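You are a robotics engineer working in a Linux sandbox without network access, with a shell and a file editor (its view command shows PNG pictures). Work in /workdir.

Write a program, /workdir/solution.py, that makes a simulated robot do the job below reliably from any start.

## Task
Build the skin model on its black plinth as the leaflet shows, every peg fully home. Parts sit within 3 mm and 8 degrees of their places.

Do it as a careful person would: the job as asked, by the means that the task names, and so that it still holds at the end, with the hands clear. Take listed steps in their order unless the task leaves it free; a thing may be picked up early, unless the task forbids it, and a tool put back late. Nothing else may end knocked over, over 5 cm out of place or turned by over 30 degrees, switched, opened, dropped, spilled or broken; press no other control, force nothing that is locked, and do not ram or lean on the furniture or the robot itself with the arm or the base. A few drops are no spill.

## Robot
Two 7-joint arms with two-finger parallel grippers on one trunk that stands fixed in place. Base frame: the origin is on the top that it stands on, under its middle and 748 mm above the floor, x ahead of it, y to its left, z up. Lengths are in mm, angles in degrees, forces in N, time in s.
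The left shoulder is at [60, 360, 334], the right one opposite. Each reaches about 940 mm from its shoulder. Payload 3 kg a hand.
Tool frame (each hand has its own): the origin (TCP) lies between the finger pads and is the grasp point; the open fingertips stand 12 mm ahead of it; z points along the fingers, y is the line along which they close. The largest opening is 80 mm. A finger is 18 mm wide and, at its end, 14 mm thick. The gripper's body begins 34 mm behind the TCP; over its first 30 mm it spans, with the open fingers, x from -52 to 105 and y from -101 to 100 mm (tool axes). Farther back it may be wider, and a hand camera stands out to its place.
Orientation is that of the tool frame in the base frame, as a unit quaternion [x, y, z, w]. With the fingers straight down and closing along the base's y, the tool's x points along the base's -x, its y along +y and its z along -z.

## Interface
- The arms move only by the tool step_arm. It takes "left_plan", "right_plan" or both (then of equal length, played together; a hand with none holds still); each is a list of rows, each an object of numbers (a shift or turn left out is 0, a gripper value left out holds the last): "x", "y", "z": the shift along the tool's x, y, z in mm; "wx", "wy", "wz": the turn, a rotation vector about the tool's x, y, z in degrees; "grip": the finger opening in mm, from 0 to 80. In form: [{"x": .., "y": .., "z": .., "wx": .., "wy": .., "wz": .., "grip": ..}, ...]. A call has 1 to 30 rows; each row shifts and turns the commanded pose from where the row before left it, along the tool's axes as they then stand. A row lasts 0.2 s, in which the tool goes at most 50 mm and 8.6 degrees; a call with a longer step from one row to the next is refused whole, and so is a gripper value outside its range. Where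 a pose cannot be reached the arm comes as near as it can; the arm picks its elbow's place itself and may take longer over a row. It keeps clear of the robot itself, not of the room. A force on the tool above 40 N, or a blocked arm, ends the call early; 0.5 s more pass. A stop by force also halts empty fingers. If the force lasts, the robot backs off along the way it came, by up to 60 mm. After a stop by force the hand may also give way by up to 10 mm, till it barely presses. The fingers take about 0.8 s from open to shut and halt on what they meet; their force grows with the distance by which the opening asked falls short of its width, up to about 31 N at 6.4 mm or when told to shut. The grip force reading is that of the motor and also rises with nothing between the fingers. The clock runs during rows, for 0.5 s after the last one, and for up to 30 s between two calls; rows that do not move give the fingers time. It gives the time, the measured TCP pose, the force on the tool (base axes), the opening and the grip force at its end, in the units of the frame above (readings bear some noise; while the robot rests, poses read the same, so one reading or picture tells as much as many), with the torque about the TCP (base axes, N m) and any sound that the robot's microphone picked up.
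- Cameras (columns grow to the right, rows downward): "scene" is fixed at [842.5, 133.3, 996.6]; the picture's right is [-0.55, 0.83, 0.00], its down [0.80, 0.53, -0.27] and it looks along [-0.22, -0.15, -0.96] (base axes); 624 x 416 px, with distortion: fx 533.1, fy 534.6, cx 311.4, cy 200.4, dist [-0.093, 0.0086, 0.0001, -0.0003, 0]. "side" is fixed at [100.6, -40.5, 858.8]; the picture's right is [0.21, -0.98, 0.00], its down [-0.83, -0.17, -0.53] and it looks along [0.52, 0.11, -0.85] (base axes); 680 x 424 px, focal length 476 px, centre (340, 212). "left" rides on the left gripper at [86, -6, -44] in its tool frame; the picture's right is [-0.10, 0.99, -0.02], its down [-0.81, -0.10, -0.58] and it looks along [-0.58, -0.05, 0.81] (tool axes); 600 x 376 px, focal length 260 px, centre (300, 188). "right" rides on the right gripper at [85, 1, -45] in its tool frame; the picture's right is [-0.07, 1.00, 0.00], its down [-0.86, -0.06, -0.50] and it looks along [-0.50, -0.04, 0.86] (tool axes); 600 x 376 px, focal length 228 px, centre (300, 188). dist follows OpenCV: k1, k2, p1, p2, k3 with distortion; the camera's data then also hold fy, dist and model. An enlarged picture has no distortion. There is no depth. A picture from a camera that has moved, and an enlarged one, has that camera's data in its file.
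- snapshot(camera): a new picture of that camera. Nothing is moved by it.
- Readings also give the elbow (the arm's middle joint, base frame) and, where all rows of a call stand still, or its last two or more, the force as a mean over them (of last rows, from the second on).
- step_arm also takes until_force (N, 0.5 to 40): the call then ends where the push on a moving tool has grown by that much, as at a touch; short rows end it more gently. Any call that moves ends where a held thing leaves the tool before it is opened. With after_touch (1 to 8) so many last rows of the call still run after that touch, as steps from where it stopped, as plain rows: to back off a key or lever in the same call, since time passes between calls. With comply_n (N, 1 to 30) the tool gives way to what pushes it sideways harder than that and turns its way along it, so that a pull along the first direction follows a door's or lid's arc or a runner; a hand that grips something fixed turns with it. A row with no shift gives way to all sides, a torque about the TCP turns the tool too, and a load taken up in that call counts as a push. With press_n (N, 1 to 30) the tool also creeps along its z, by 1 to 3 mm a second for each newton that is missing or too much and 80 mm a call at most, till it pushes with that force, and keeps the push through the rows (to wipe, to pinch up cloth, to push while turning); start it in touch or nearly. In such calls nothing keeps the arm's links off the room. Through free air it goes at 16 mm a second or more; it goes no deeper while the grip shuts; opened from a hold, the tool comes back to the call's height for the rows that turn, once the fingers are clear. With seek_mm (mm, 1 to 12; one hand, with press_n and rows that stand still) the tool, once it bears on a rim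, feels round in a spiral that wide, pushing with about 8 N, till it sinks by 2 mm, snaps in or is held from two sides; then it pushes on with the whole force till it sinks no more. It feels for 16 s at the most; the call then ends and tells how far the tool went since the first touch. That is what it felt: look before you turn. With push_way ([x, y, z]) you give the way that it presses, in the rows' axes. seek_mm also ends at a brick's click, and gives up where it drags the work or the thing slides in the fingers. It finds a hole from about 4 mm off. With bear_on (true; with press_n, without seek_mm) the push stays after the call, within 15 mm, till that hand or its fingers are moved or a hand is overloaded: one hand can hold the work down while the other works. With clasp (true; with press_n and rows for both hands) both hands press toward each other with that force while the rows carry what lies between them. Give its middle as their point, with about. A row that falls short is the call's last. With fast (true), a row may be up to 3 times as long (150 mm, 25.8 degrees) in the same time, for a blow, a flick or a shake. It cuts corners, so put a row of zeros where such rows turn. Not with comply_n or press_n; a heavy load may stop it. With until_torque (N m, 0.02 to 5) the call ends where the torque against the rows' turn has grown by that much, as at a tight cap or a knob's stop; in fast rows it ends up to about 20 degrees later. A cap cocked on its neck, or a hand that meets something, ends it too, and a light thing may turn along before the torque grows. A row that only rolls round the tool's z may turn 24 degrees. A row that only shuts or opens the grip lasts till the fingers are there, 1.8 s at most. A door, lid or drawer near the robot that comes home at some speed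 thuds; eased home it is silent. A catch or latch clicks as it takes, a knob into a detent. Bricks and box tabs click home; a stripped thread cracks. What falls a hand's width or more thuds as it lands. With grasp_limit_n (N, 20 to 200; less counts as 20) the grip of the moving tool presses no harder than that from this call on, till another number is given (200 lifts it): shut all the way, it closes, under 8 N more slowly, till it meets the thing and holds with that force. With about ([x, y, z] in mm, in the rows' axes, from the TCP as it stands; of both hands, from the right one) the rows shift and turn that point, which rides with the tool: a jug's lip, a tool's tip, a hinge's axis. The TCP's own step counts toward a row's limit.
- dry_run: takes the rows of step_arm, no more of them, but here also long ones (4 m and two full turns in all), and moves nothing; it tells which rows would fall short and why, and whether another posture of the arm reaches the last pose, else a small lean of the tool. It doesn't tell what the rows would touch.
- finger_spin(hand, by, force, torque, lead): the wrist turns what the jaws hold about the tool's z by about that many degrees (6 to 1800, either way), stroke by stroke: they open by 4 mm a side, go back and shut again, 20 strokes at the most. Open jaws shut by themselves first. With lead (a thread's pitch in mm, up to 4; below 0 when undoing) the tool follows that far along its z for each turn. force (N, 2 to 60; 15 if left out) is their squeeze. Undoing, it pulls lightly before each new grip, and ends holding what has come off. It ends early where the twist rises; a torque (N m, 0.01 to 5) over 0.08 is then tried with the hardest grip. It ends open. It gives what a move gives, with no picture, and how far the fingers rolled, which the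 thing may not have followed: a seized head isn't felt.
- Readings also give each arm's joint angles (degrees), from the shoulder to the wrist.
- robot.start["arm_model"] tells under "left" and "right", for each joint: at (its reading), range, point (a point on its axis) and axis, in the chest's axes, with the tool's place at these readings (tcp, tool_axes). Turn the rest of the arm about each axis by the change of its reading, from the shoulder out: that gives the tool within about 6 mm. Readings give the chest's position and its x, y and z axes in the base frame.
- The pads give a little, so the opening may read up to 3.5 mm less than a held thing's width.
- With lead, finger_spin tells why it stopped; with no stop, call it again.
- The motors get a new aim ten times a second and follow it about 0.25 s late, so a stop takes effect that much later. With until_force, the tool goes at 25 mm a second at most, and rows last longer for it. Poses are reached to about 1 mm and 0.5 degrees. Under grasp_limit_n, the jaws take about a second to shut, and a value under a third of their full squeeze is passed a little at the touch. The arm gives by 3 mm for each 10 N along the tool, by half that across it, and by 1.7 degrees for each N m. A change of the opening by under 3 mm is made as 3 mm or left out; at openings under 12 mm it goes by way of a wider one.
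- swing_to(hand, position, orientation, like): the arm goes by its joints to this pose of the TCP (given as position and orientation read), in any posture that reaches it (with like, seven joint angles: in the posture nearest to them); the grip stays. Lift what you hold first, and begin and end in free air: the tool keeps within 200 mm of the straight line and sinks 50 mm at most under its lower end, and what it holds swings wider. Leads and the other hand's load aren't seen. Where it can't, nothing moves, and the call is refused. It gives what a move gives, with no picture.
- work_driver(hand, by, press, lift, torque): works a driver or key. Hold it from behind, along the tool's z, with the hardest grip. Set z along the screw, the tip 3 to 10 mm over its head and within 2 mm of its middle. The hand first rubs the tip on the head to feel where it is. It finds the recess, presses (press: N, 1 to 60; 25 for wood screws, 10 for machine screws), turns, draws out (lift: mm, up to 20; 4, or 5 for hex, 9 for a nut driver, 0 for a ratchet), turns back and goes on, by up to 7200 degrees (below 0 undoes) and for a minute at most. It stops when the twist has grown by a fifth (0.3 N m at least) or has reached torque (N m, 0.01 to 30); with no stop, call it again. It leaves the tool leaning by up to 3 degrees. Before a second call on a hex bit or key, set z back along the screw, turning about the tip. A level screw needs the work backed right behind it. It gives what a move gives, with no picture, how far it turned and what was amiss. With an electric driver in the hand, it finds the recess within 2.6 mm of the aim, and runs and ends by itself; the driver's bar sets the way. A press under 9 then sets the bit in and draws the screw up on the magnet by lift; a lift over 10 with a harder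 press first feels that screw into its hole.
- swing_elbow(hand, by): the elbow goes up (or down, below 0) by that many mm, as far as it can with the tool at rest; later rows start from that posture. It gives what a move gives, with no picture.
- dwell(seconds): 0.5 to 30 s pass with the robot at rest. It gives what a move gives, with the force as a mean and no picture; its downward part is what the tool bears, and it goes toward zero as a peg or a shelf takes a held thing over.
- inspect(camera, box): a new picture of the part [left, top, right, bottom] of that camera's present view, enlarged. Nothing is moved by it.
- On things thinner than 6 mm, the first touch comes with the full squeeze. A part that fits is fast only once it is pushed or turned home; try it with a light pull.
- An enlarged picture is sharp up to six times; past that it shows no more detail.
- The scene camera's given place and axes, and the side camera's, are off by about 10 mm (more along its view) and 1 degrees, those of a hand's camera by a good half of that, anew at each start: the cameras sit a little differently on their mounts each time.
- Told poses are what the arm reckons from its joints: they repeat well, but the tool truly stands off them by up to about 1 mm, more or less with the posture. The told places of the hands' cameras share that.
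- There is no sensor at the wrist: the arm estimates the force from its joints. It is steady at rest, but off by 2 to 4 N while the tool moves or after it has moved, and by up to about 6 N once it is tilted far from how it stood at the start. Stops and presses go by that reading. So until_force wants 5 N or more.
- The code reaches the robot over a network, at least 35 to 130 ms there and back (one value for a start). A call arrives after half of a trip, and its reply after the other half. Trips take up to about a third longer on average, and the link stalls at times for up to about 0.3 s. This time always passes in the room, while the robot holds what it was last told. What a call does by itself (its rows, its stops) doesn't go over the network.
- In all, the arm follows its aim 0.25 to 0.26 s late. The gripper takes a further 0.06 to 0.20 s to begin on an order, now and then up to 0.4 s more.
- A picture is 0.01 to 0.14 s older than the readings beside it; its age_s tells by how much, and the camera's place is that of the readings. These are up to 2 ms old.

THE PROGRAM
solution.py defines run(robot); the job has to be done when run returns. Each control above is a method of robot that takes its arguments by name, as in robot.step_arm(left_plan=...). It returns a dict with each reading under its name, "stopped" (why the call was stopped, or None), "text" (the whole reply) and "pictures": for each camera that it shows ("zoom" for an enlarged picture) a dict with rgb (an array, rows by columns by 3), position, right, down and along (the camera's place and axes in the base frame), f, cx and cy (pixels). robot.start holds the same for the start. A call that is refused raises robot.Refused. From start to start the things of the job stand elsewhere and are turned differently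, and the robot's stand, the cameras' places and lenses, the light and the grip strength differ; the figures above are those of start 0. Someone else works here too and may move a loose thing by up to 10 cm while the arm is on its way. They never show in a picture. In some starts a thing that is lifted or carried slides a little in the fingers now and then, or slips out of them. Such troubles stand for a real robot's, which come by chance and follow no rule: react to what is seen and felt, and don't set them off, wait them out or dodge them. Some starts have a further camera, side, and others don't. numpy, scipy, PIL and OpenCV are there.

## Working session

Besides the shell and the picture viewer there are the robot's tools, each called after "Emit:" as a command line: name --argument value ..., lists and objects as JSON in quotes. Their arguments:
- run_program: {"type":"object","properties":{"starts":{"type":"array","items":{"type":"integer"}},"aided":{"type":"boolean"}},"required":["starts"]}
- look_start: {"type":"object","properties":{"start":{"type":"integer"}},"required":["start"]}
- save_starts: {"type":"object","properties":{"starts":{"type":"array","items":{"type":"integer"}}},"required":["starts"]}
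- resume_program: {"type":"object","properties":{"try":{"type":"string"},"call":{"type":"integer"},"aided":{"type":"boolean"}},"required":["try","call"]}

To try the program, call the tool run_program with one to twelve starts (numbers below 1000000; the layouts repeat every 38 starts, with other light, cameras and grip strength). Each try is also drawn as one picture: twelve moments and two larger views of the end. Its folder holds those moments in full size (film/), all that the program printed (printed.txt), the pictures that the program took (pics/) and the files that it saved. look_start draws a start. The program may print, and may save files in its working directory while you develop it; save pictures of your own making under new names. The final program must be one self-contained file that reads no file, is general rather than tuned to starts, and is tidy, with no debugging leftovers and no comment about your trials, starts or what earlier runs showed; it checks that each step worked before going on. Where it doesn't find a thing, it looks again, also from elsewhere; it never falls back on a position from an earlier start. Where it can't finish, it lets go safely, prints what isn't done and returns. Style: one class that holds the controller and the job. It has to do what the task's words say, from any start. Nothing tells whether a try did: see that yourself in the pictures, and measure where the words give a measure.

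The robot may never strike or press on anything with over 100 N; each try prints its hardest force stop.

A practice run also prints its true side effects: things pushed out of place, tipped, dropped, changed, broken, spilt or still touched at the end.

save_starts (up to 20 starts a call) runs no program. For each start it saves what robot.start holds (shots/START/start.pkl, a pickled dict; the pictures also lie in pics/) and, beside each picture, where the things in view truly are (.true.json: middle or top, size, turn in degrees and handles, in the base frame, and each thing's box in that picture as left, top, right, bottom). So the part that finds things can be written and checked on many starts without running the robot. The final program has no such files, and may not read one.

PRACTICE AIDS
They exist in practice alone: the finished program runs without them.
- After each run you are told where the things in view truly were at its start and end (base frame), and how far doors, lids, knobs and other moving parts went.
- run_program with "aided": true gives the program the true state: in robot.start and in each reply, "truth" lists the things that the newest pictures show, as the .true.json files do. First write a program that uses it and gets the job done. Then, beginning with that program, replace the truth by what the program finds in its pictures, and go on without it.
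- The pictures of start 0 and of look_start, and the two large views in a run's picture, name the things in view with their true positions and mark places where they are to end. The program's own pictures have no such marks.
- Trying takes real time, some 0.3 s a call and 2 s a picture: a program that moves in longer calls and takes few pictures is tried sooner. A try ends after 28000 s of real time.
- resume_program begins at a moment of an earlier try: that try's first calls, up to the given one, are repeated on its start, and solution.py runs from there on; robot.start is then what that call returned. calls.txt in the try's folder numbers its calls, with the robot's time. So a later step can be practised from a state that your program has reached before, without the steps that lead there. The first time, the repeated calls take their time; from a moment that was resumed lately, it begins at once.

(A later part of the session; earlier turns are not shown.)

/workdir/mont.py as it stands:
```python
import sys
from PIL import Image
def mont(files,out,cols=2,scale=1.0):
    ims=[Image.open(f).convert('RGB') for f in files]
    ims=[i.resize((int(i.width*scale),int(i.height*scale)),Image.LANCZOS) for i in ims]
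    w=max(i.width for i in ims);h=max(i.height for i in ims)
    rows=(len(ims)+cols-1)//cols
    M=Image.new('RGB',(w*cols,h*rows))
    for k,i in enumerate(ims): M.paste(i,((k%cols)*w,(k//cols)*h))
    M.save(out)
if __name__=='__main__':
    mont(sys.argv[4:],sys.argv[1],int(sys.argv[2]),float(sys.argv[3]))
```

View /workdir/v/a.png

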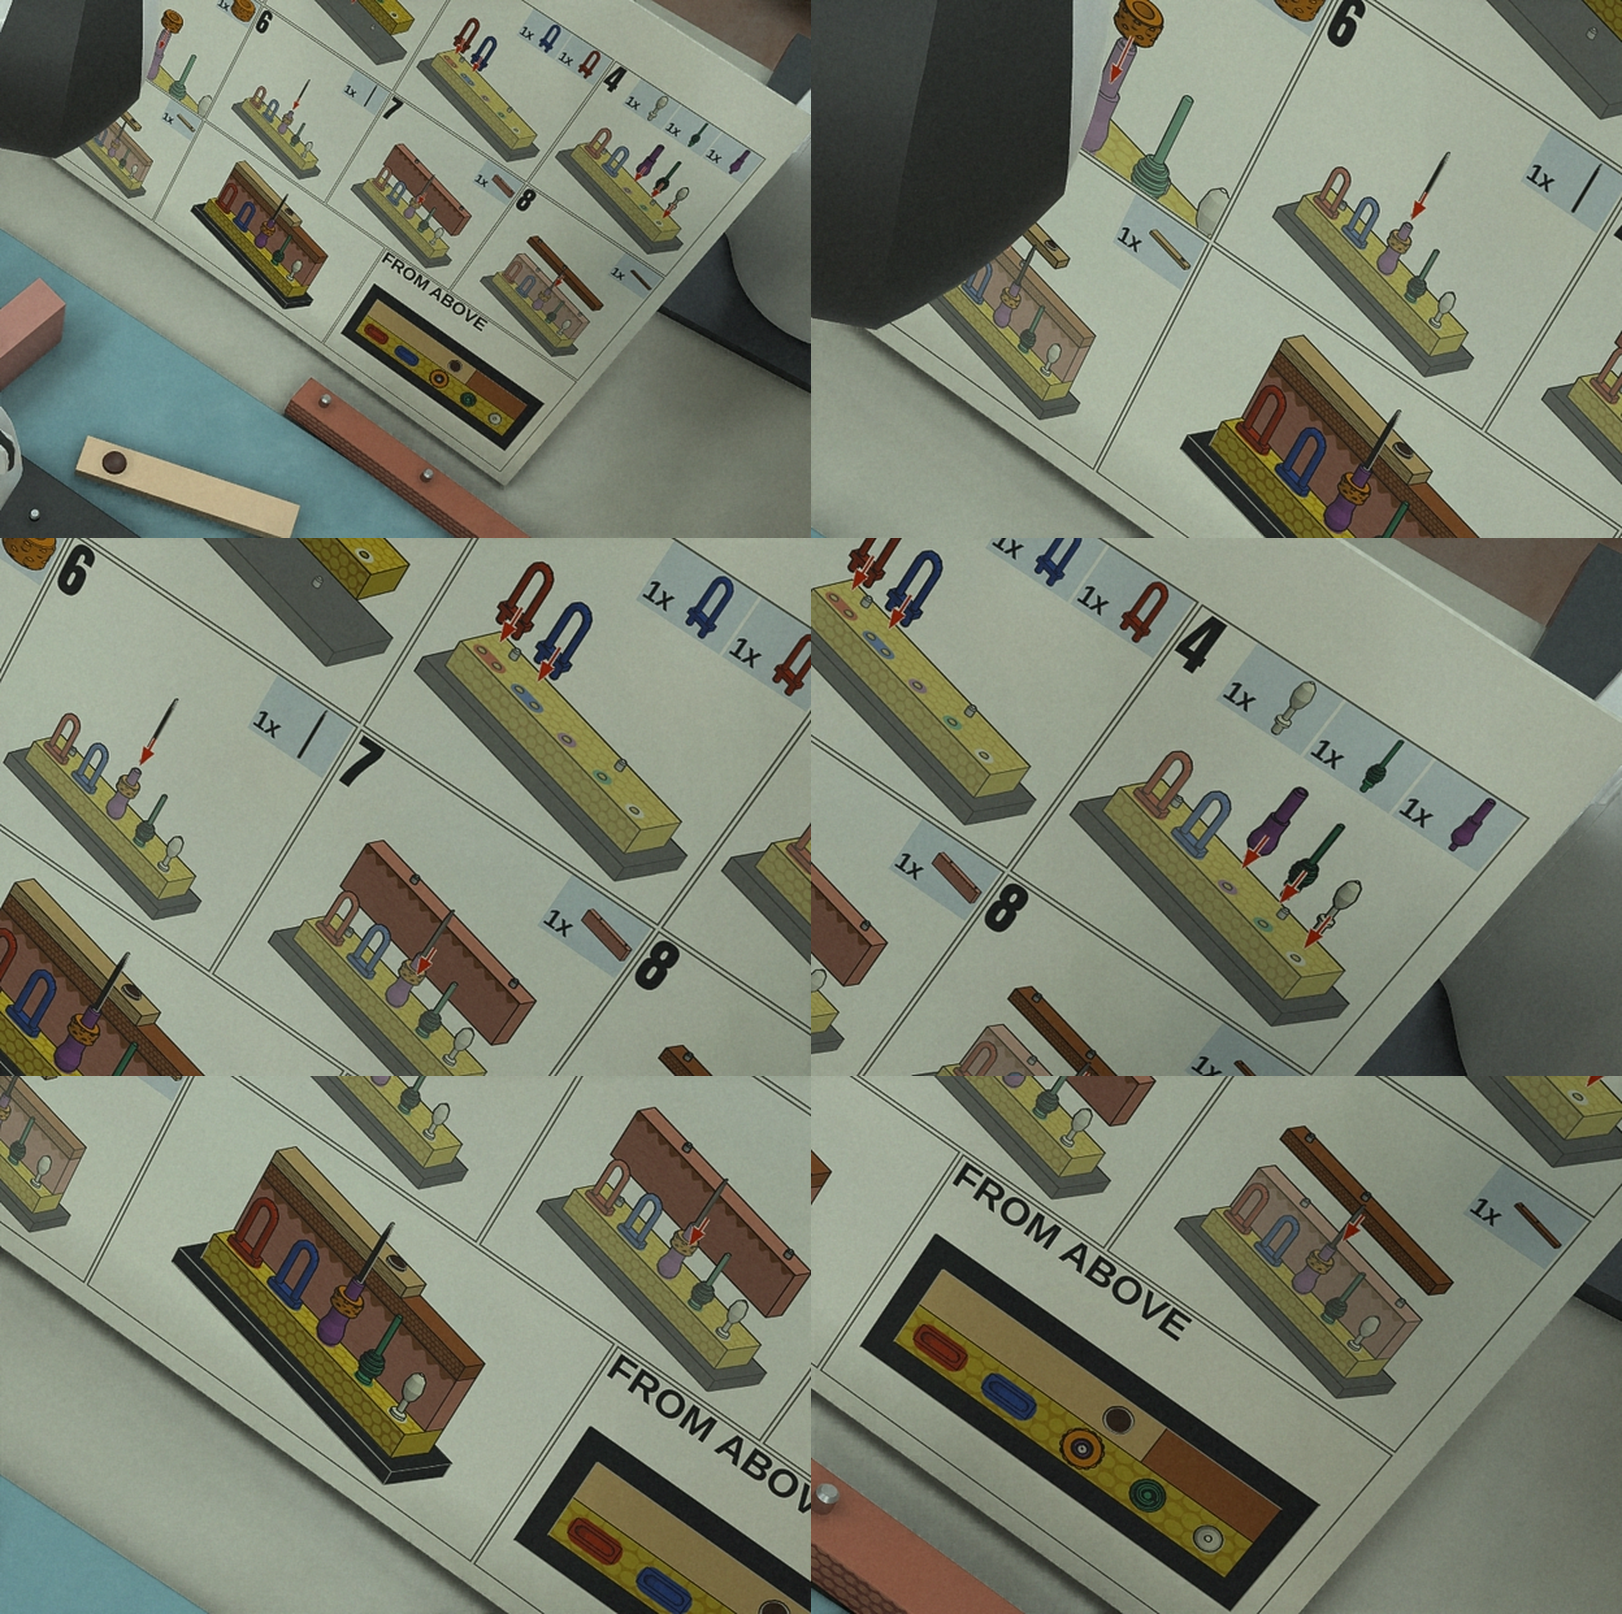

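```bash
cd /workdir && python3 mont.py v/a.png 3 1 $(for i in 1 2 3 4 5 6 7 8 9 10 11 12; do echo shots/$i/pics/000_scene.png; done); cat > tr.py <<'E'
import json,glob,pickle
def truth(s):
    T={}
    for f in glob.glob(f'shots/{s}/pics/*.true.json'):
        for t in json.load(open(f))['things']: T[t['name']]=t
    return T
NAMES=['skin model board','model plinth','fat layer','dermis block','epidermis layer','horny layer','artery loop','vein loop','sweat gland','nerve ending','hair follicle','oil gland','hair shaft']
if __name__=='__main__':
    for n in NAMES:
        print(n)
        for s in range(20):
            t=truth(s).get(n)
            print('  ',s,*( [int(v) for v in t['centre']],[int(v) for v in t['size']],int(t['yaw']),t['tilt'],[int(v) for v in t['foot_top_z']]) if t else [None], end=';' if s%2==0 else '\n')
    print(set(k for s in range(20) for k in truth(s))-set(NAMES))
E
python3 tr.py | tr -d ','
```

```text
skin model board
   0 [517 65 12] [627 285 42] 86 0 [-8 33];   1 [537 43 15] [635 289 42] 87 0 [-6 36]
   2 [518 34 17] [611 278 41] 93 0 [-3 37];   3 [483 -3 16] [649 295 43] 85 0 [-6 38]
   4 [553 -10 16] [635 289 42] 93 0 [-5 38];   5 [500 60 15] [635 289 42] 87 0 [-6 37]
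   6 [502 76 16] [627 285 42] 96 0 [-5 36];   7 [548 -30 20] [645 293 43] 94 0 [-2 41]
   8 [517 100 20] [646 294 43] 95 0 [-2 41];   9 [503 81 18] [635 289 42] 95 0 [-3 40]
   10 [497 83 12] [611 278 41] 97 0 [-8 33];   11 [542 19 19] [614 279 41] 93 0 [-2 39]
   12 [543 -111 12] [632 287 42] 86 0 [-9 33];   13 None
   14 [554 36 17] [617 280 41] 86 0 [-4 38];   15 [505 -2 12] [610 277 41] 86 0 [-8 32]
   16 [539 43 14] [659 299 44] 91 0 [-8 36];   17 [530 -10 17] [648 294 43] 88 0 [-5 39]
   18 [545 15 21] [619 282 41] 94 0 [0 41];   19 [536 8 21] [636 289 42] 83 0 [0 42]
model plinth
   0 [554 63 11] [256 85 25] 86 0 [-1 24];   1 [575 42 14] [260 87 25] 87 0 [1 26]
   2 [555 36 16] [250 83 24] 93 0 [4 28];   3 [522 -7 15] [266 89 26] 85 0 [2 28]
   4 [591 -8 16] [260 87 25] 93 0 [3 28];   5 [539 58 15] [260 87 25] 87 0 [2 27]
   6 [540 80 15] [257 86 25] 96 0 [2 27];   7 [587 -27 19] [264 88 25] 94 0 [6 31]
   8 [556 103 19] [264 88 25] 95 0 [6 31];   9 [541 84 17] [260 87 25] 95 0 [5 30]
   10 [534 87 11] [250 83 24] 97 0 [-1 23];   11 [580 20 18] [251 84 24] 93 0 [6 30]
   12 [581 -114 11] [259 86 25] 86 0 [-1 24];   13 [525 -17 20] [262 87 25] 89 0 [8 33]
   14 [591 34 16] [252 84 24] 86 0 [4 28];   15 [542 -4 11] [249 83 24] 86 0 [-1 23]
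   16 [579 44 13] [269 90 26] 91 0 [0 26];   17 [569 -12 16] [265 88 26] 88 0 [3 29]
   18 [583 18 20] [253 84 24] 94 0 [7 32];   19 [574 3 20] [260 87 25] 83 0 [8 33]
fat layer
   0 [555 -249 16] [228 55 34] 163 0 [-1 33];   1 [499 -304 17] [231 56 35] 78 3 [-6 41]
   2 [505 -289 20] [222 54 33] 43 4 [-3 43];   3 [427 -337 19] [236 57 35] -45 4 [-6 44]
   4 [604 -316 20] [231 56 35] 24 0 [3 38];   5 [443 -212 19] [231 56 35] -175 0 [2 37]
   6 [504 -242 19] [228 55 34] -134 5 [-5 44];   7 [578 -373 22] [235 57 35] 113 3 [-2 46]
   8 [605 -221 23] [235 57 35] -117 4 [-2 49];   9 [594 -108 22] [231 56 35] 12 0 [5 40]
   10 [535 -223 16] [222 54 33] 32 6 [-8 40];   11 [514 -295 22] [223 54 34] -129 4 [-2 46]
   12 [558 -442 15] [230 56 34] 35 4 [-9 39];   13 [493 -350 23] [233 56 35] -176 9 [0 47]
   14 [626 -346 18] [224 54 34] 92 2 [-4 39];   15 [484 -335 13] [222 54 33] 10 5 [-8 35]
   16 [537 -274 18] [239 58 36] -14 0 [0 36];   17 [584 -329 21] [236 57 35] 101 0 [3 39]
   18 [598 -262 24] [225 54 34] -16 0 [7 41];   19 [480 -330 24] [231 56 35] 88 3 [0 47]
dermis block
   0 [516 -116 31] [228 27 65] -16 0 [-1 64];   1 [677 81 34] [231 27 65] -89 0 [1 67]
   2 [506 -141 35] [222 26 63] -179 0 [4 67];   3 [524 -189 36] [236 28 67] -169 0 [2 69]
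   4 [557 -181 36] [231 27 65] 12 0 [3 68];   5 [503 -111 35] [231 27 65] 1 0 [2 67]
   6 [505 -97 35] [228 27 65] 12 0 [2 67];   7 [568 -232 39] [235 27 66] 8 0 [6 72]
   8 [545 -99 39] [235 27 67] -154 0 [6 73];   9 [584 -342 32] [231 27 65] 3 1 [-3 67]
   10 [500 -119 31] [222 26 63] 8 0 [-1 62];   11 [559 -175 38] [223 26 63] -4 0 [6 69]
   12 [520 -296 31] [230 27 65] -12 0 [-1 64];   13 [533 -207 41] [233 27 66] 22 0 [8 74]
   14 [532 -173 36] [224 26 64] 2 0 [4 67];   15 [492 -227 31] [222 26 63] -1 0 [-1 62]
   16 [534 -152 34] [239 28 68] -4 0 [0 68];   17 [663 91 37] [236 27 67] -90 0 [3 70]
   18 [545 -161 39] [225 26 64] 5 0 [7 71];   19 [501 -172 40] [231 27 66] -9 0 [8 73]
epidermis layer
   0 [372 201 8] [228 27 23] 82 15 [-8 24];   1 [429 57 13] [231 27 23] -89 0 [1 25]
   2 [415 42 15] [222 26 22] -85 0 [4 26];   3 [345 -4 14] [236 28 24] 87 0 [2 26]
   4 [444 0 15] [231 27 23] -90 0 [3 26];   5 [387 36 14] [231 27 23] -87 0 [2 25]
   6 [345 47 11] [228 27 23] -94 9 [-5 27];   7 [400 68 18] [235 27 23] 98 0 [6 29]
   8 [383 38 18] [235 27 23] 89 0 [6 29];   9 [372 75 16] [231 27 23] 108 0 [5 28]
   10 [302 245 3] [222 26 22] -86 0 [-8 14];   11 [439 24 17] [223 26 22] -85 0 [6 28]
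   12 [374 -91 3] [230 27 23] 90 0 [-9 14];   13 [376 -30 19] [233 27 23] -98 0 [8 31]
   14 [418 28 15] [224 26 22] 106 0 [4 26];   15 [379 36 10] [222 26 22] -104 0 [-1 21]
   16 [404 35 12] [239 28 24] -89 0 [0 24];   17 [417 4 15] [236 27 24] -88 0 [3 27]
   18 [411 15 19] [225 26 23] 73 0 [7 30];   19 [439 22 19] [231 27 23] 85 0 [8 31]
horny layer
   0 [461 59 7] [152 27 16] -77 0 [-1 15];   1 [484 46 10] [154 27 16] -93 0 [1 18]
   2 [472 45 12] [148 26 16] -87 0 [4 20];   3 [409 16 10] [157 28 17] -78 0 [2 19]
   4 [509 -13 11] [154 27 16] -76 0 [3 19];   5 [462 61 10] [154 27 16] -92 0 [2 18]
   6 [449 58 10] [152 27 16] -86 0 [2 18];   7 [478 -53 14] [156 27 17] 102 0 [6 22]
   8 [474 108 14] [157 27 17] 101 0 [6 23];   9 [458 87 13] [154 27 16] -94 0 [5 21]
   10 [436 134 7] [148 26 16] 106 0 [-1 15];   11 [414 231 14] [149 26 16] -92 0 [6 22]
   12 [480 -123 7] [153 27 16] 75 0 [-1 15];   13 [442 -16 16] [155 27 16] -85 0 [8 24]
   14 [495 -69 12] [150 26 16] -95 0 [4 20];   15 [451 19 7] [148 26 16] -96 0 [-1 15]
   16 [494 87 8] [160 28 17] 95 0 [0 17];   17 [445 -222 12] [157 27 17] 141 0 [3 20]
   18 [498 49 15] [150 26 16] -75 0 [7 23];   19 [492 29 16] [154 27 16] -94 0 [8 24]
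artery loop
   0 [610 291 33] [30 11 67] 23 0 [-1 66];   1 [649 274 35] [31 12 68] -5 0 [1 70]
   2 [525 252 37] [30 11 66] 105 0 [4 69];   3 [653 142 29] [31 12 70] -94 0 [-6 64]
   4 [405 245 37] [31 12 68] 178 0 [3 71];   5 [461 274 36] [31 12 68] -63 0 [2 70]
   6 [607 239 36] [30 11 67] -58 0 [2 70];   7 [661 1 40] [31 12 69] 68 0 [6 75]
   8 [640 26 41] [31 12 69] -45 0 [6 75];   9 [389 379 39] [31 12 68] 108 0 [5 73]
   10 [589 222 32] [30 11 65] -81 0 [-1 65];   11 [692 25 31] [30 11 66] 57 0 [-2 64]
   12 [630 116 33] [31 11 68] 18 0 [-1 67];   13 [629 62 42] [31 12 69] -104 0 [8 76]
   14 [699 253 37] [30 11 66] 142 0 [4 70];   15 [541 205 32] [30 11 65] -59 0 [-1 65]
   16 [396 348 35] [32 12 71] -7 0 [0 70];   17 [657 -80 38] [31 12 69] -16 0 [3 73]
   18 [694 200 33] [30 11 66] -70 0 [0 66];   19 [727 243 34] [31 12 68] 148 0 [0 68]
vein loop
   0 [667 359 33] [30 11 67] -149 0 [-1 66];   1 [584 419 28] [31 12 68] -64 0 [-6 62]
   2 [649 335 29] [30 11 66] -80 0 [-3 62];   3 [627 292 37] [31 12 70] -162 0 [2 72]
   4 [647 146 37] [31 12 68] -88 0 [3 71];   5 [501 392 28] [31 12 68] 66 0 [-6 62]
   6 [557 453 8] [30 11 67] -78 95 [-10 26];   7 [462 300 8] [31 12 69] -131 102 [-5 21]
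   8 [564 492 3] [31 12 69] -26 93 [-5 11];   9 [641 16 39] [31 12 68] 173 0 [5 73]
   10 [575 381 32] [30 11 65] -66 0 [-1 65];   11 [496 294 39] [30 11 66] -107 0 [6 72]
   12 [628 260 25] [31 11 68] -152 0 [-9 59];   13 [454 337 34] [31 12 69] -86 0 [0 69]
   14 [612 387 30] [30 11 66] 123 0 [-4 63];   15 [619 237 32] [30 11 65] 84 0 [-1 65]
   16 [687 -27 35] [32 12 71] 64 0 [0 70];   17 [465 365 30] [31 12 69] -49 0 [-5 65]
   18 [543 388 5] [30 11 66] -156 93 [-3 12];   19 [583 385 34] [31 12 68] -166 0 [0 68]
sweat gland
   0 [649 -2 39] [20 20 80] -53 0 [-1 79];   1 [601 204 42] [20 20 81] 46 0 [1 82]
   2 [595 244 43] [19 19 78] -14 0 [4 82];   3 [627 140 43] [21 21 83] -107 0 [2 85]
   4 [550 202 43] [20 20 81] 142 0 [3 84];   5 [595 217 42] [20 20 81] 4 0 [2 83]
   6 [530 319 42] [20 20 80] 67 0 [2 82];   7 [709 75 39] [21 21 82] -106 0 [-2 80]
   8 [522 411 47] [21 21 82] -70 0 [6 88];   9 [624 235 45] [20 20 81] 174 0 [5 86]
   10 [650 146 31] [19 19 78] -134 0 [-8 70];   11 [686 255 38] [20 20 78] 14 0 [-2 77]
   12 [584 72 39] [20 20 80] 121 0 [-1 79];   13 [602 150 48] [20 20 81] -41 0 [8 89]
   14 [725 156 36] [20 20 79] 69 0 [-4 75];   15 [679 97 31] [19 19 78] 132 0 [-8 69]
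   16 [473 220 42] [21 21 84] 90 0 [0 84];   17 [548 169 45] [21 21 82] 2 0 [3 86]
   18 [563 189 47] [20 20 79] 54 0 [7 86];   19 [607 205 48] [20 20 81] 57 0 [8 89]
nerve ending
   0 [663 293 27] [16 16 56] 84 0 [-1 55];   1 [592 240 30] [16 16 57] 106 0 [1 58]
   2 [633 234 31] [16 16 55] 124 0 [4 59];   3 [621 214 31] [17 17 58] 161 0 [2 60]
   4 [691 194 24] [16 16 57] 25 0 [-5 52];   5 [657 164 23] [16 16 57] 75 0 [-6 51]
   6 [535 237 30] [16 16 56] -3 0 [2 58];   7 [676 51 35] [17 17 58] -131 0 [6 64]
   8 [523 315 35] [17 17 58] -42 0 [6 64];   9 [576 337 33] [16 16 57] -140 0 [5 62]
   10 [479 313 27] [16 16 55] -151 0 [-1 54];   11 [495 235 33] [16 16 55] -116 0 [6 61]
   12 [713 106 19] [16 16 57] 6 0 [-9 48];   13 [634 251 36] [16 16 57] -116 0 [8 65]
   14 [513 261 31] [16 16 55] 18 0 [4 59];   15 [453 148 26] [16 16 55] 137 0 [-1 54]
   16 [634 256 29] [17 17 59] 46 0 [0 59];   17 [478 147 32] [17 17 58] -119 0 [3 61]
   18 [620 228 35] [16 16 55] -14 0 [7 63];   19 [666 120 36] [16 16 57] -64 0 [8 64]
hair follicle
   0 [485 338 36] [22 22 74] -25 0 [-1 73];   1 [651 401 31] [22 22 75] -143 0 [-6 69]
   2 [321 306 33] [21 21 72] -72 0 [-3 69];   3 [466 246 40] [23 23 77] 61 0 [2 79]
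   4 [578 299 41] [22 22 75] -79 0 [3 78];   5 [514 444 32] [22 22 75] 89 0 [-6 69]
   6 [514 377 39] [22 22 74] -71 0 [2 76];   7 [634 272 44] [22 22 76] -114 0 [6 82]
   8 [595 320 44] [23 23 76] -73 0 [6 82];   9 [522 463 35] [22 22 75] 36 0 [-3 72]
   10 [430 463 28] [21 21 72] -170 0 [-8 64];   11 [499 389 7] [21 21 73] -4 96 [-11 26]
   12 [427 189 36] [22 22 75] 133 0 [-1 74];   13 [365 338 38] [22 22 76] 160 0 [0 76]
   14 [496 411 33] [21 21 73] 83 0 [-4 69];   15 [520 372 28] [21 21 72] 147 0 [-8 64]
   16 [542 425 31] [23 23 78] 64 0 [-8 70];   17 [396 276 42] [23 23 77] 49 0 [3 80]
   18 [408 323 37] [22 22 73] -163 0 [0 73];   19 [525 376 38] [22 22 75] 130 0 [0 75]
oil gland
   0 [570 414 -2] [24 24 13] -119 0 [-8 5];   1 [426 385 0] [24 24 13] 151 0 [-6 7]
   2 [553 373 3] [23 23 13] 15 0 [-3 9];   3 [355 327 5] [25 25 14] 22 21 [-7 17]
   4 [352 256 2] [24 24 13] 59 0 [-5 9];   5 [562 428 1] [24 24 13] 37 0 [-6 8]
   6 [491 477 1] [24 24 13] 16 0 [-5 8];   7 [436 281 13] [24 24 14] -175 0 [6 20]
   8 [319 350 5] [24 24 14] 180 0 [-2 12];   9 [452 442 4] [24 24 13] -180 0 [-3 11]
   10 [336 471 -1] [23 23 13] -54 0 [-8 5];   11 [605 387 5] [23 23 13] -97 0 [-2 11]
   12 [559 243 -2] [24 24 13] 82 0 [-9 5];   13 [550 360 7] [24 24 14] 158 0 [0 14]
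   14 [424 377 3] [23 23 13] 107 0 [-4 10];   15 [370 290 -2] [23 23 13] 149 0 [-8 5]
   16 [652 338 7] [25 25 14] -8 0 [0 14];   17 [416 375 2] [25 25 14] -112 0 [-5 9]
   18 [529 445 7] [23 23 13] 110 0 [0 13];   19 [654 332 7] [24 24 13] -85 0 [0 13]
hair shaft
   0 [445 261 45] [5 5 90] 86 0 [0 90];   1 [459 240 48] [5 5 91] 87 0 [2 94]
   2 [424 214 49] [5 5 88] -82 0 [5 93];   3 [414 201 50] [5 5 93] 85 0 [3 97]
   4 [439 185 49] [5 5 91] 127 0 [3 94];   5 [423 256 49] [5 5 91] 87 0 [3 94]
   6 [397 256 48] [5 5 90] 109 0 [3 93];   7 [445 158 53] [5 5 93] 94 0 [7 100]
   8 [411 286 53] [5 5 93] 95 0 [7 100];   9 [399 264 52] [5 5 91] 95 0 [6 97]
   10 [392 256 44] [5 5 88] 97 0 [0 88];   11 [450 201 51] [5 5 88] -130 0 [7 95]
   12 [471 86 45] [5 5 91] 86 0 [0 91];   13 [381 194 54] [5 5 92] -119 0 [8 100]
   14 [461 219 48] [5 5 89] 36 0 [4 93];   15 [435 188 44] [5 5 88] 36 0 [0 88]
   16 [444 266 47] [5 5 95] -59 0 [0 95];   17 [432 202 50] [5 5 93] -84 1 [3 97]
   18 [460 170 52] [5 5 89] 125 0 [7 97];   19 [472 209 54] [5 5 92] 83 0 [9 100]
{'blue plug' 'blue lead' 'red plug' 'red lead' 'skin model leaflet'}
```

View /workdir/v/a.png

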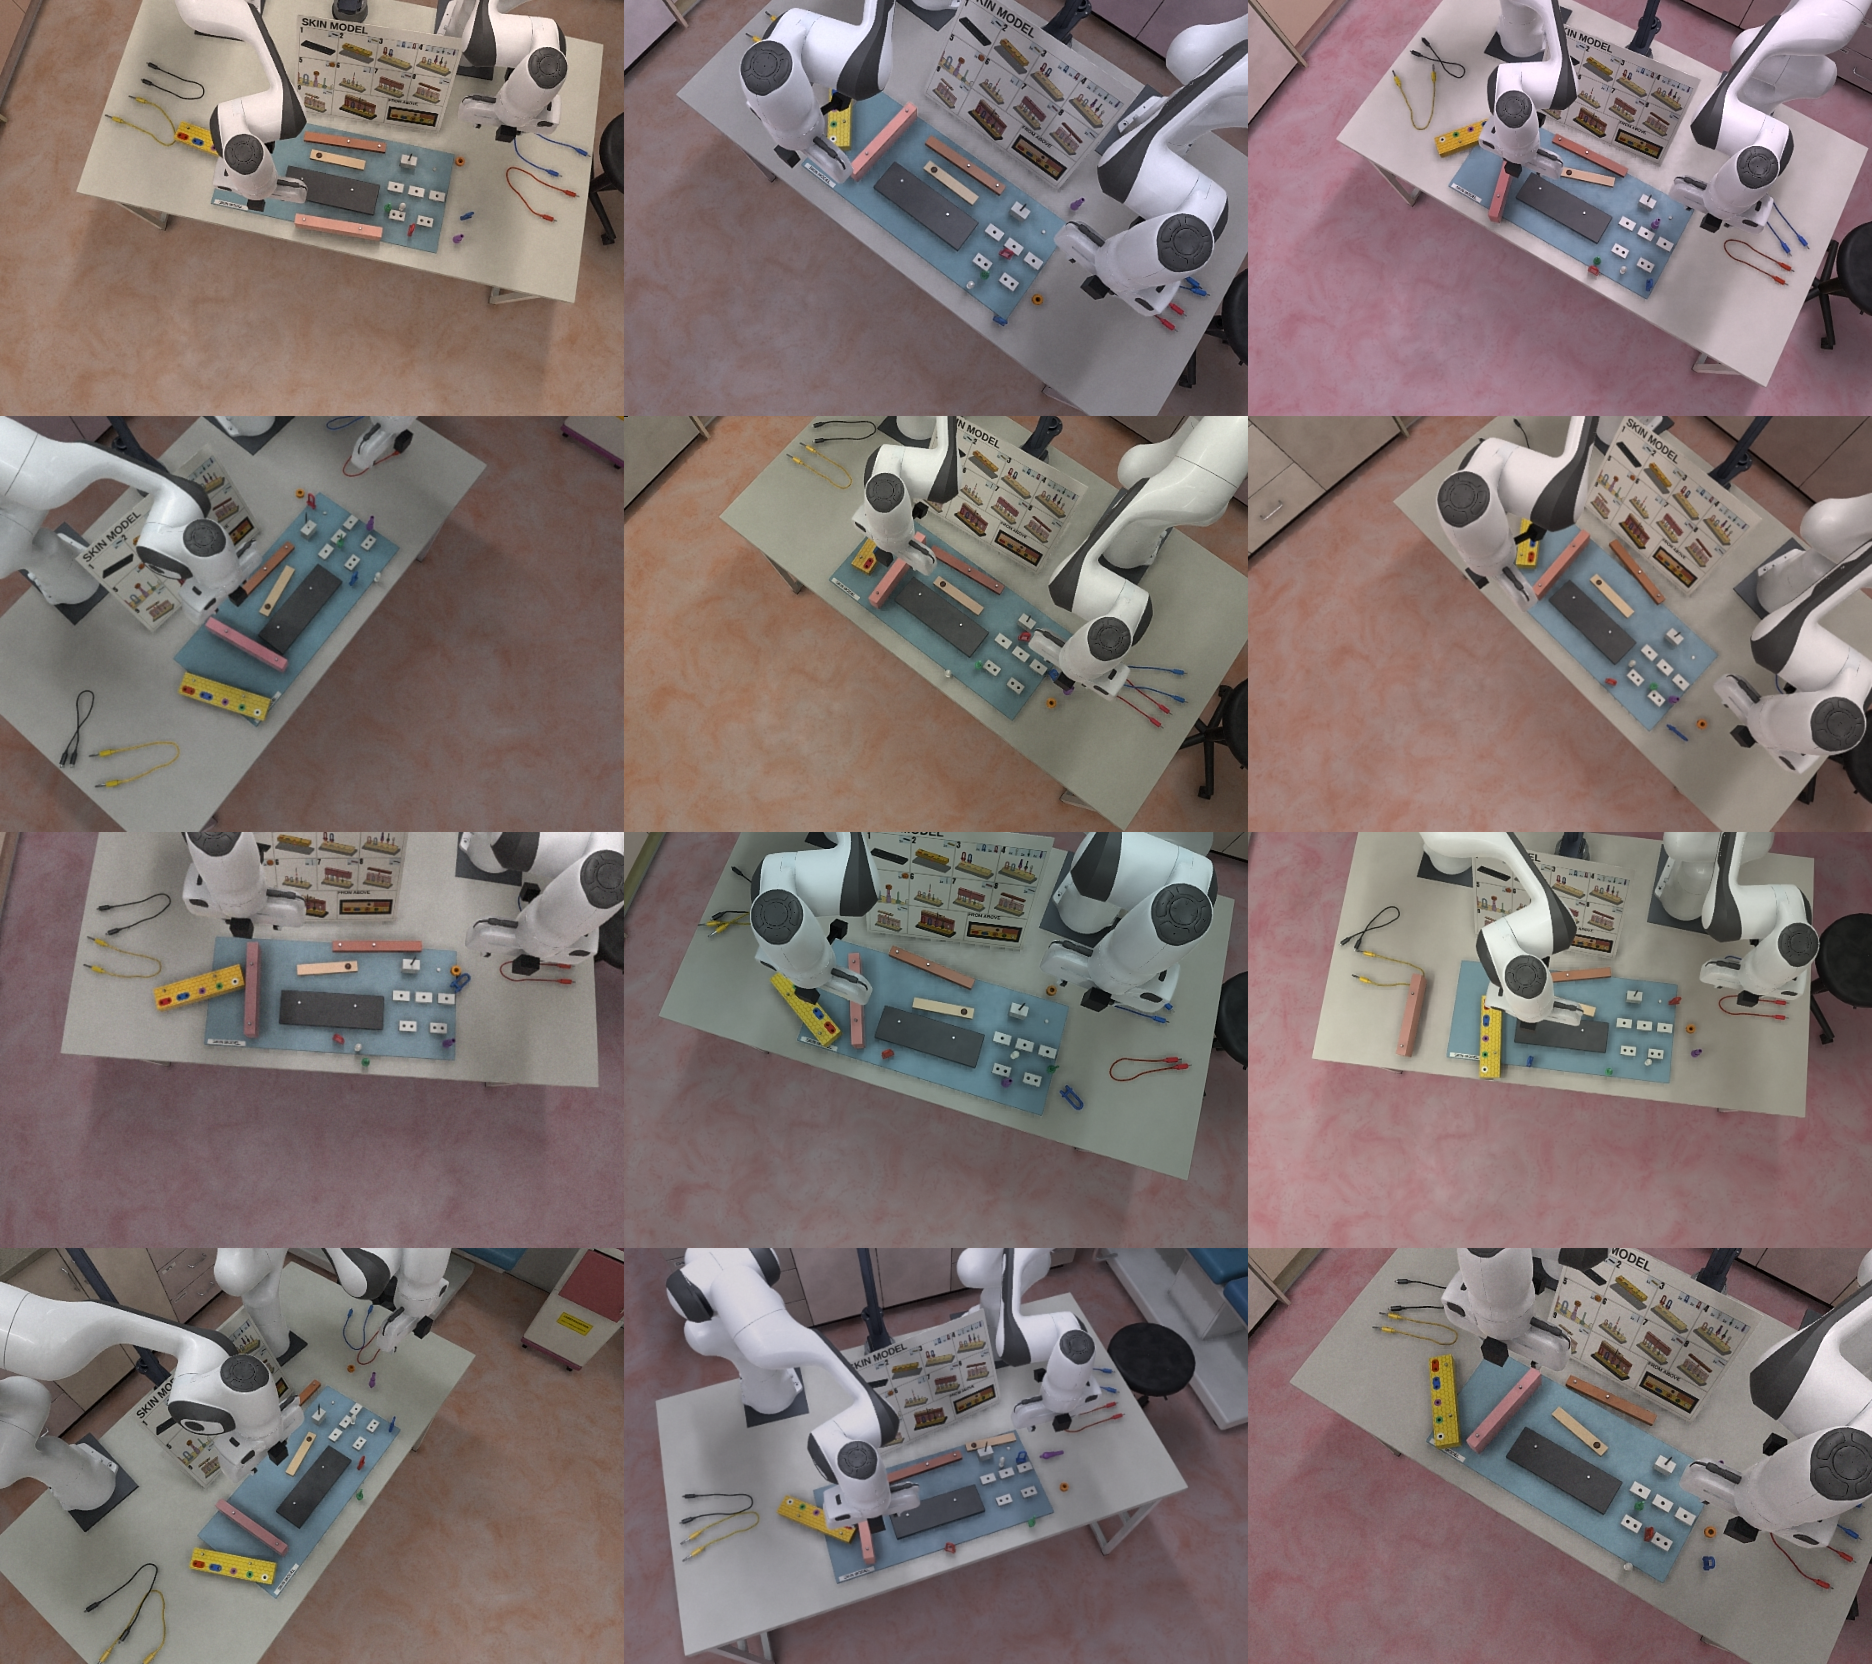

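```bash
cd /workdir && python3 -c "
from tr import *
for s in range(20):
    t=truth(s)
    d=pickle.load(open(f'shots/{s}/start.pkl','rb'))
    import numpy as np
    from scipy.spatial.transform import Rotation as R
    o=[]
    for h in ('left','right'):
        Rm=R.from_quat(d[h+'_orientation']).as_matrix(); p=d['pictures'][h]
        o.append((np.round(d[h+'_position']).astype(int).tolist(),np.round(Rm.T@(p['position']-d[h+'_position'])).astype(int).tolist(),np.round(Rm.T@p['along'],2).tolist(),p['f'],p['rgb'].shape[:2],'dist' in p))
    if s<8: print(s,o, list(d['pictures']),d['pictures']['scene']['position'],d['pictures']['scene']['f'])
    if 'skin model leaflet' in t: print(s,t['skin model leaflet'],t['model plinth']['centre'],t['model plinth']['yaw'])
"
cat > solution.py <<'E'
import numpy as np, time, os, pickle, sys
from scipy.spatial.transform import Rotation as Rot
def down(yaw,pitch=0,roll=0):
    return Rot.from_euler('z',yaw,degrees=True).as_matrix()@np.diag([-1.,1,-1])@Rot.from_euler('y',pitch,degrees=True).as_matrix()@Rot.from_euler('x',roll,degrees=True).as_matrix()
class C:
    def __init__(s,r): s.r=r; s.st=dict(r.start); s.log=[]
    def pose(s,h): return np.array(s.st[h+'_position']),Rot.from_quat(s.st[h+'_orientation']).as_matrix()
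    def go(s,h,p,R,grip=None,**k):
        p0,R0=s.pose(h); p=np.array(p,float)
        rv=Rot.from_matrix(R0.T@R).as_rotvec()
        n=max(1,int(np.ceil(max(np.linalg.norm(p-p0)/40,np.degrees(np.linalg.norm(rv))/8))))
        rows=[]
        for i in range(n):
            Ri=R0@Rot.from_rotvec(rv*i/n).as_matrix()
            d=Ri.T@(p-p0)/n; w=np.degrees(rv)/n
            rows.append(dict(zip(('x','y','z','wx','wy','wz'),map(float,[*d,*w]))))
            if grip is not None: rows[-1]['grip']=grip
        t=time.time()
        r=s.r.step_arm(**{h+'_plan':rows},**k); s.st.update(r)
        p1,R1=s.pose(h)
        print(h,n,'err',np.round(p1-p,2),np.round(np.degrees(Rot.from_matrix(R.T@R1).as_rotvec()),2),r['stopped'],'t',r['time'],round(time.time()-t,2),r[h+'_ft_force'])
        return r
    def shot(s,cam,box=None):
        t=time.time()
        r=s.r.snapshot(camera=cam) if box is None else s.r.inspect(camera=cam,box=box)
        p=r['pictures'][cam if box is None else 'zoom']
        p['rgb']
        print('shot',round(time.time()-t,2))
        return r
def run(robot):
    print(os.getcwd(),os.listdir('.'),os.cpu_count())
    c=C(robot)
    r=c.go('left',[600,300,200],down(0))
    print(r['text'],r.keys(),type(r['pictures']),list(r['pictures']))
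    r=c.shot('left'); print(r['text'],r.keys())
    c.go('left',[600,300,200],down(0))
    c.go('left',[600,300,200],down(0))
    c.go('right',[600,-200,200],down(0)); c.shot('right')
    c.go('right',[500,-100,250],down(150)); c.shot('right')
    c.go('right',[500,30,250],down(180,-25)); c.shot('right')
    c.go('left',[560,330,150],down(-90)); c.shot('left')
    print(robot.dry_run(left_plan=[{'wz':150}])['text'])
    print(robot.dry_run(left_plan=[{'wz':-150}]))
    print(c.st['text'])
E
```

```text
0 [([550, 379, 318], [87, -6, -44], [-0.58, -0.05, 0.81], 260.3, (376, 600), False), ([644, -81, 307], [85, 1, -44], [-0.5, -0.04, 0.86], 228.2, (376, 600), False)] ['scene', 'right', 'left', 'side'] [842.5 133.3 996.6] 533.1
1 [([448, 397, 328], [91, -3, -46], [-0.61, -0.05, 0.79], 234.6, (376, 600), False), ([672, -94, 262], [87, 5, -46], [-0.6, -0.07, 0.8], 242.2, (376, 600), False)] ['scene', 'right', 'left', 'side'] [ 940.   106.7 1420.2] 533.1
2 [([507, 384, 249], [87, 0, -43], [-0.58, -0.0, 0.81], 261.3, (376, 600), False), ([674, -151, 256], [90, 4, -44], [-0.52, 0.04, 0.86], 232.6, (376, 600), False)] ['scene', 'right', 'left', 'side'] [ 794.7  203.5 1030. ] 449.4
3 [([497, 321, 340], [84, 0, -42], [-0.61, 0.01, 0.79], 248.4, (376, 600), False), ([531, -114, 252], [88, -3, -44], [-0.58, -0.07, 0.81], 258.2, (376, 600), False)] ['scene', 'right', 'left', 'side'] [ 915.6  145.3 1378.4] 512.3
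3 {'name': 'skin model leaflet', 'centre': [190.0, -13.0, 127.0], 'size': [420.0, 193.0, 265.0], 'yaw': 90.0, 'tilt': 0, 'foot_top_z': [-6.0, 260.0]} [522.0, -7.0, 15.0] 85.0
4 [([551, 319, 339], [88, 2, -43], [-0.6, -0.03, 0.8], 254.6, (376, 600), False), ([502, -147, 256], [91, 0, -44], [-0.53, 0.06, 0.84], 230.9, (376, 600), False)] ['scene', 'right', 'left', 'side'] [ 887.8 -318.1 1307.4] 503.4
4 {'name': 'skin model leaflet', 'centre': [245.0, -110.0, 128.0], 'size': [420.0, 193.0, 265.0], 'yaw': 88.0, 'tilt': 0, 'foot_top_z': [-5.0, 261.0]} [591.0, -8.0, 16.0] 93.0
5 [([546, 390, 292], [93, 1, -47], [-0.54, 0.06, 0.84], 279.8, (376, 600), False), ([534, -67, 265], [83, -3, -40], [-0.58, 0.05, 0.81], 261.3, (376, 600), False)] ['scene', 'right', 'left', 'side'] [ 860.   287.7 1364.6] 527.8
5 {'name': 'skin model leaflet', 'centre': [193.0, -7.0, 127.0], 'size': [420.0, 193.0, 265.0], 'yaw': 92.0, 'tilt': 0, 'foot_top_z': [-6.0, 260.0]} [539.0, 58.0, 15.0] 87.0
6 [([485, 464, 277], [95, 4, -47], [-0.61, -0.03, 0.79], 237.0, (376, 600), False), ([678, -53, 343], [89, 4, -44], [-0.5, -0.03, 0.86], 236.7, (376, 600), False)] ['scene', 'right', 'left', 'side'] [ 736.8  242.5 1056.3] 388.9
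7 [([507, 292, 338], [94, -2, -44], [-0.56, 0.06, 0.83], 269.1, (376, 600), False), ([512, -190, 342], [86, -1, -44], [-0.57, 0.05, 0.82], 229.3, (376, 600), False)] ['scene', 'right', 'left', 'side'] [ 824.4   -8.8 1075.5] 424.4
7 {'name': 'skin model leaflet', 'centre': [253.0, -111.0, 131.0], 'size': [420.0, 193.0, 265.0], 'yaw': 99.0, 'tilt': 0, 'foot_top_z': [-2.0, 263.0]} [587.0, -27.0, 19.0] 94.0
8 {'name': 'skin model leaflet', 'centre': [202.0, 13.0, 131.0], 'size': [420.0, 193.0, 265.0], 'yaw': 105.0, 'tilt': 0, 'foot_top_z': [-2.0, 263.0]} [556.0, 103.0, 19.0] 95.0
10 {'name': 'skin model leaflet', 'centre': [189.0, 64.0, 125.0], 'size': [420.0, 193.0, 265.0], 'yaw': 97.0, 'tilt': 0, 'foot_top_z': [-8.0, 257.0]} [534.0, 87.0, 11.0] 97.0
11 {'name': 'skin model leaflet', 'centre': [230.0, 87.0, 131.0], 'size': [420.0, 193.0, 265.0], 'yaw': 102.0, 'tilt': 0, 'foot_top_z': [-2.0, 264.0]} [580.0, 20.0, 18.0] 93.0
12 {'name': 'skin model leaflet', 'centre': [227.0, -97.0, 124.0], 'size': [420.0, 193.0, 265.0], 'yaw': 86.0, 'tilt': 0, 'foot_top_z': [-9.0, 257.0]} [581.0, -114.0, 11.0] 86.0
18 {'name': 'skin model leaflet', 'centre': [229.0, 5.0, 133.0], 'size': [420.0, 193.0, 265.0], 'yaw': 97.0, 'tilt': 0, 'foot_top_z': [0.0, 265.0]} [583.0, 18.0, 20.0] 94.0
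19 {'name': 'skin model leaflet', 'centre': [228.0, 80.0, 133.0], 'size': [420.0, 193.0, 265.0], 'yaw': 85.0, 'tilt': 0, 'foot_top_z': [0.0, 265.0]} [574.0, 3.0, 20.0] 83.0
```

Emit:
run_program --starts '[16]'

```text
start 16: the program ran to its end; ended at 16 s after 14 calls; force stops 0; side effects: none; picture: runs/003_start16/film.png
truly, at the start (base frame, mm): fat layer middle [537.0, -274.0, 18.0], turned -14.0 degrees; dermis block middle [534.0, -152.0, 34.0], turned -4.0 degrees; epidermis layer middle [404.0, 35.0, 12.0], turned -89.0 degrees; horny layer middle [494.0, 87.0, 8.0], turned 95.0 degrees; artery loop middle [396.0, 348.0, 35.0], turned -7.0 degrees; vein loop middle [687.0, -27.0, 35.0], turned 64.0 degrees; sweat gland middle [473.0, 220.0, 42.0], turned 90.0 degrees; nerve ending middle [634.0, 256.0, 29.0], turned 46.0 degrees; hair follicle middle [542.0, 425.0, 31.0], turned 64.0 degrees; oil gland middle [652.0, 338.0, 7.0], turned -8.0 degrees; hair shaft middle [444.0, 266.0, 47.0], turned -59.0 degrees; model plinth middle [579.0, 44.0, 13.0], turned 91.0 degrees; skin model board middle [539.0, 43.0, 14.0], turned 91.0 degrees; red lead middle [424.0, 528.0, -5.0]; blue lead middle [379.0, 578.0, -3.0]; red plug middle [446.0, 624.0, -2.0], turned -4.0 degrees
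truly, at the end (base frame, mm): fat layer middle [537.0, -274.0, 18.0], turned -14.0 degrees; dermis block middle [534.0, -152.0, 34.0], turned -4.0 degrees; epidermis layer middle [404.0, 35.0, 12.0], turned -89.0 degrees; horny layer middle [494.0, 87.0, 8.0], turned 95.0 degrees; artery loop middle [396.0, 348.0, 35.0], turned -7.0 degrees; vein loop middle [687.0, -27.0, 35.0], turned 64.0 degrees; sweat gland middle [473.0, 220.0, 42.0], turned 90.0 degrees; nerve ending middle [634.0, 256.0, 29.0], turned 46.0 degrees; hair follicle middle [542.0, 425.0, 31.0], turned 64.0 degrees; oil gland middle [652.0, 338.0, 7.0], turned -8.0 degrees; hair shaft middle [444.0, 266.0, 47.0], turned -59.0 degrees; model plinth middle [579.0, 44.0, 13.0], turned 91.0 degrees; skin model board middle [539.0, 43.0, 14.0], turned 91.0 degrees; red lead middle [424.0, 528.0, -5.0]; skin model leaflet middle [221.0, -37.0, 124.0], turned 99.0 degrees; blue lead middle [379.0, 578.0, -3.0]
r_force: 0.0
left_joint angles: [-6.7, 9.8, 13.2, 127.3, -3.3, 43.2, 8.7]
left_elbow: [194.0, 357.0, 632.1]
right_position: [586.7, -55.5, 256.8]
right_orientation: [-0.002, 1.0, -0.001, 0.0]
right_ft_force: [-0.6, -0.5, -0.2]
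right_torque: [0.05, 0.0, 0.08]
right_finger_gap: 79.9
right_finger_force: 0.1
right_joint angles: [24.8, 14.7, 5.6, 110.7, -1.8, 54.8, 31.1]
right_elbow: [202.2, -285.9, 619.0]
left joints allow a turn about the tool's z of: [220.0, -110.0]
chest position: [-0.2, 0.1, 334.2]
chest axes: [[1.0, 0.0, 0.0], [0.0, 1.0, 0.0], [0.0, 0.0, 1.0]] dict_keys(['stopped', 'text', 'time', 'left_position', 'left_orientation', 'left_ft_force', 'left_torque', 'left_finger_gap', 'left_finger_force', 'left_joint angles', 'left_elbow', 'right_position', 'right_orientation', 'right_ft_force', 'right_torque', 'right_finger_gap', 'right_finger_force', 'right_joint angles', 'right_elbow', "left joints allow a turn about the tool's z of", 'chest position', 'chest axes', 'pictures']) <class 'dict'> []
shot 0.47
taken dict_keys(['stopped', 'text', 'taken', 'pictures'])
left 1 err [-0.4  0.1 -1. ] [ 0.    0.   -0.11] None t 4.4 0.95 [0.0, -1.6, -0.1]
left 1 err [ 0.  -0.7  0. ] [0. 0. 0.] None t 5.3 0.57 [-1.1, -1.1, -1.2]
right 4 err [ 0.  -0.4  0. ] [-0.11  0.11  0.23] None t 6.8 1.25 [-0.1, -0.6, 0.7]
shot 0.43
right 19 err [-0.3 -0.2 -0.7] [-0.13  0.39 -0.34] None t 11.3 2.55 [-0.5, -0.8, 0.8]
shot 0.73
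right 5 err [-0.2  0.3  0.5] [-0.    0.04 -0.  ] None t 13.0 0.99 [-1.5, -1.4, 1.9]
shot 0.68
left 12 err [ 0.4 -0.2 -0.2] [0.16 0.   0.16] None t 16.2 1.8 [1.9, -0.4, 0.3]
shot 0.43
every row is in reach
{'stopped': None, 'text': 'every row is in reach', 'every row is in reach': '', 'pictures': {}}
time: 16.2
left_position: [560.4, 329.8, 149.8]
left_orientation: [0.708, 0.706, -0.001, -0.001]
left_ft_force: [1.9, -0.4, 0.3]
left_torque: [0.02, 0.2, -0.04]
left_finger_gap: 79.9
left_finger_force: 0.1
left_joint angles: [-16.4, 10.1, 19.4, 137.1, -6.1, 33.6, -82.3]
left_elbow: [194.0, 371.0, 632.1]
right_position: [499.7, 29.8, 250.6]
right_orientation: [0.976, -0.003, -0.216, -0.002]
right_ft_force: [-1.5, -1.7, 1.4]
right_torque: [0.12, -0.19, -0.03]
right_finger_gap: 79.9
right_finger_force: 0.1
right_joint angles: [18.5, 24.5, 21.3, 97.5, 7.2, 79.1, -142.8]
right_elbow: [240.9, -268.0, 590.1]
left joints allow a turn about the tool's z of: [130.0, -210.0]
chest position: [-0.2, 0.1, 334.2]
chest axes: [[1.0, 0.0, 0.0], [0.0, 1.0, 0.0], [0.0, 0.0, 1.0]]
```

```bash
cd /workdir && head -3 runs/003_start16/printed.txt; ls runs/003_start16/pics; python3 mont.py v/a.png 2 1.3 $(ls runs/003_start16/pics/*.png | grep -v 000_) runs/003_start16/film/11*.png
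```

```text
/workdir/runs/003_start16 ['.link', 'solution.py', 'printed.txt', 'pics'] 2
left 7 err [1.2 0.1 0.8] [0. 0. 0.] None t 2.8 1.65 [-0.2, -2.3, -1.0]
time: 2.8
000_left.json
000_left.png
000_right.json
000_right.png
000_scene.json
000_scene.png
000_side.json
000_side.png
002_left.json
002_left.png
007_right.json
007_right.png
010_right.json
010_right.png
012_right.json
012_right.png
014_left.json
014_left.png
```

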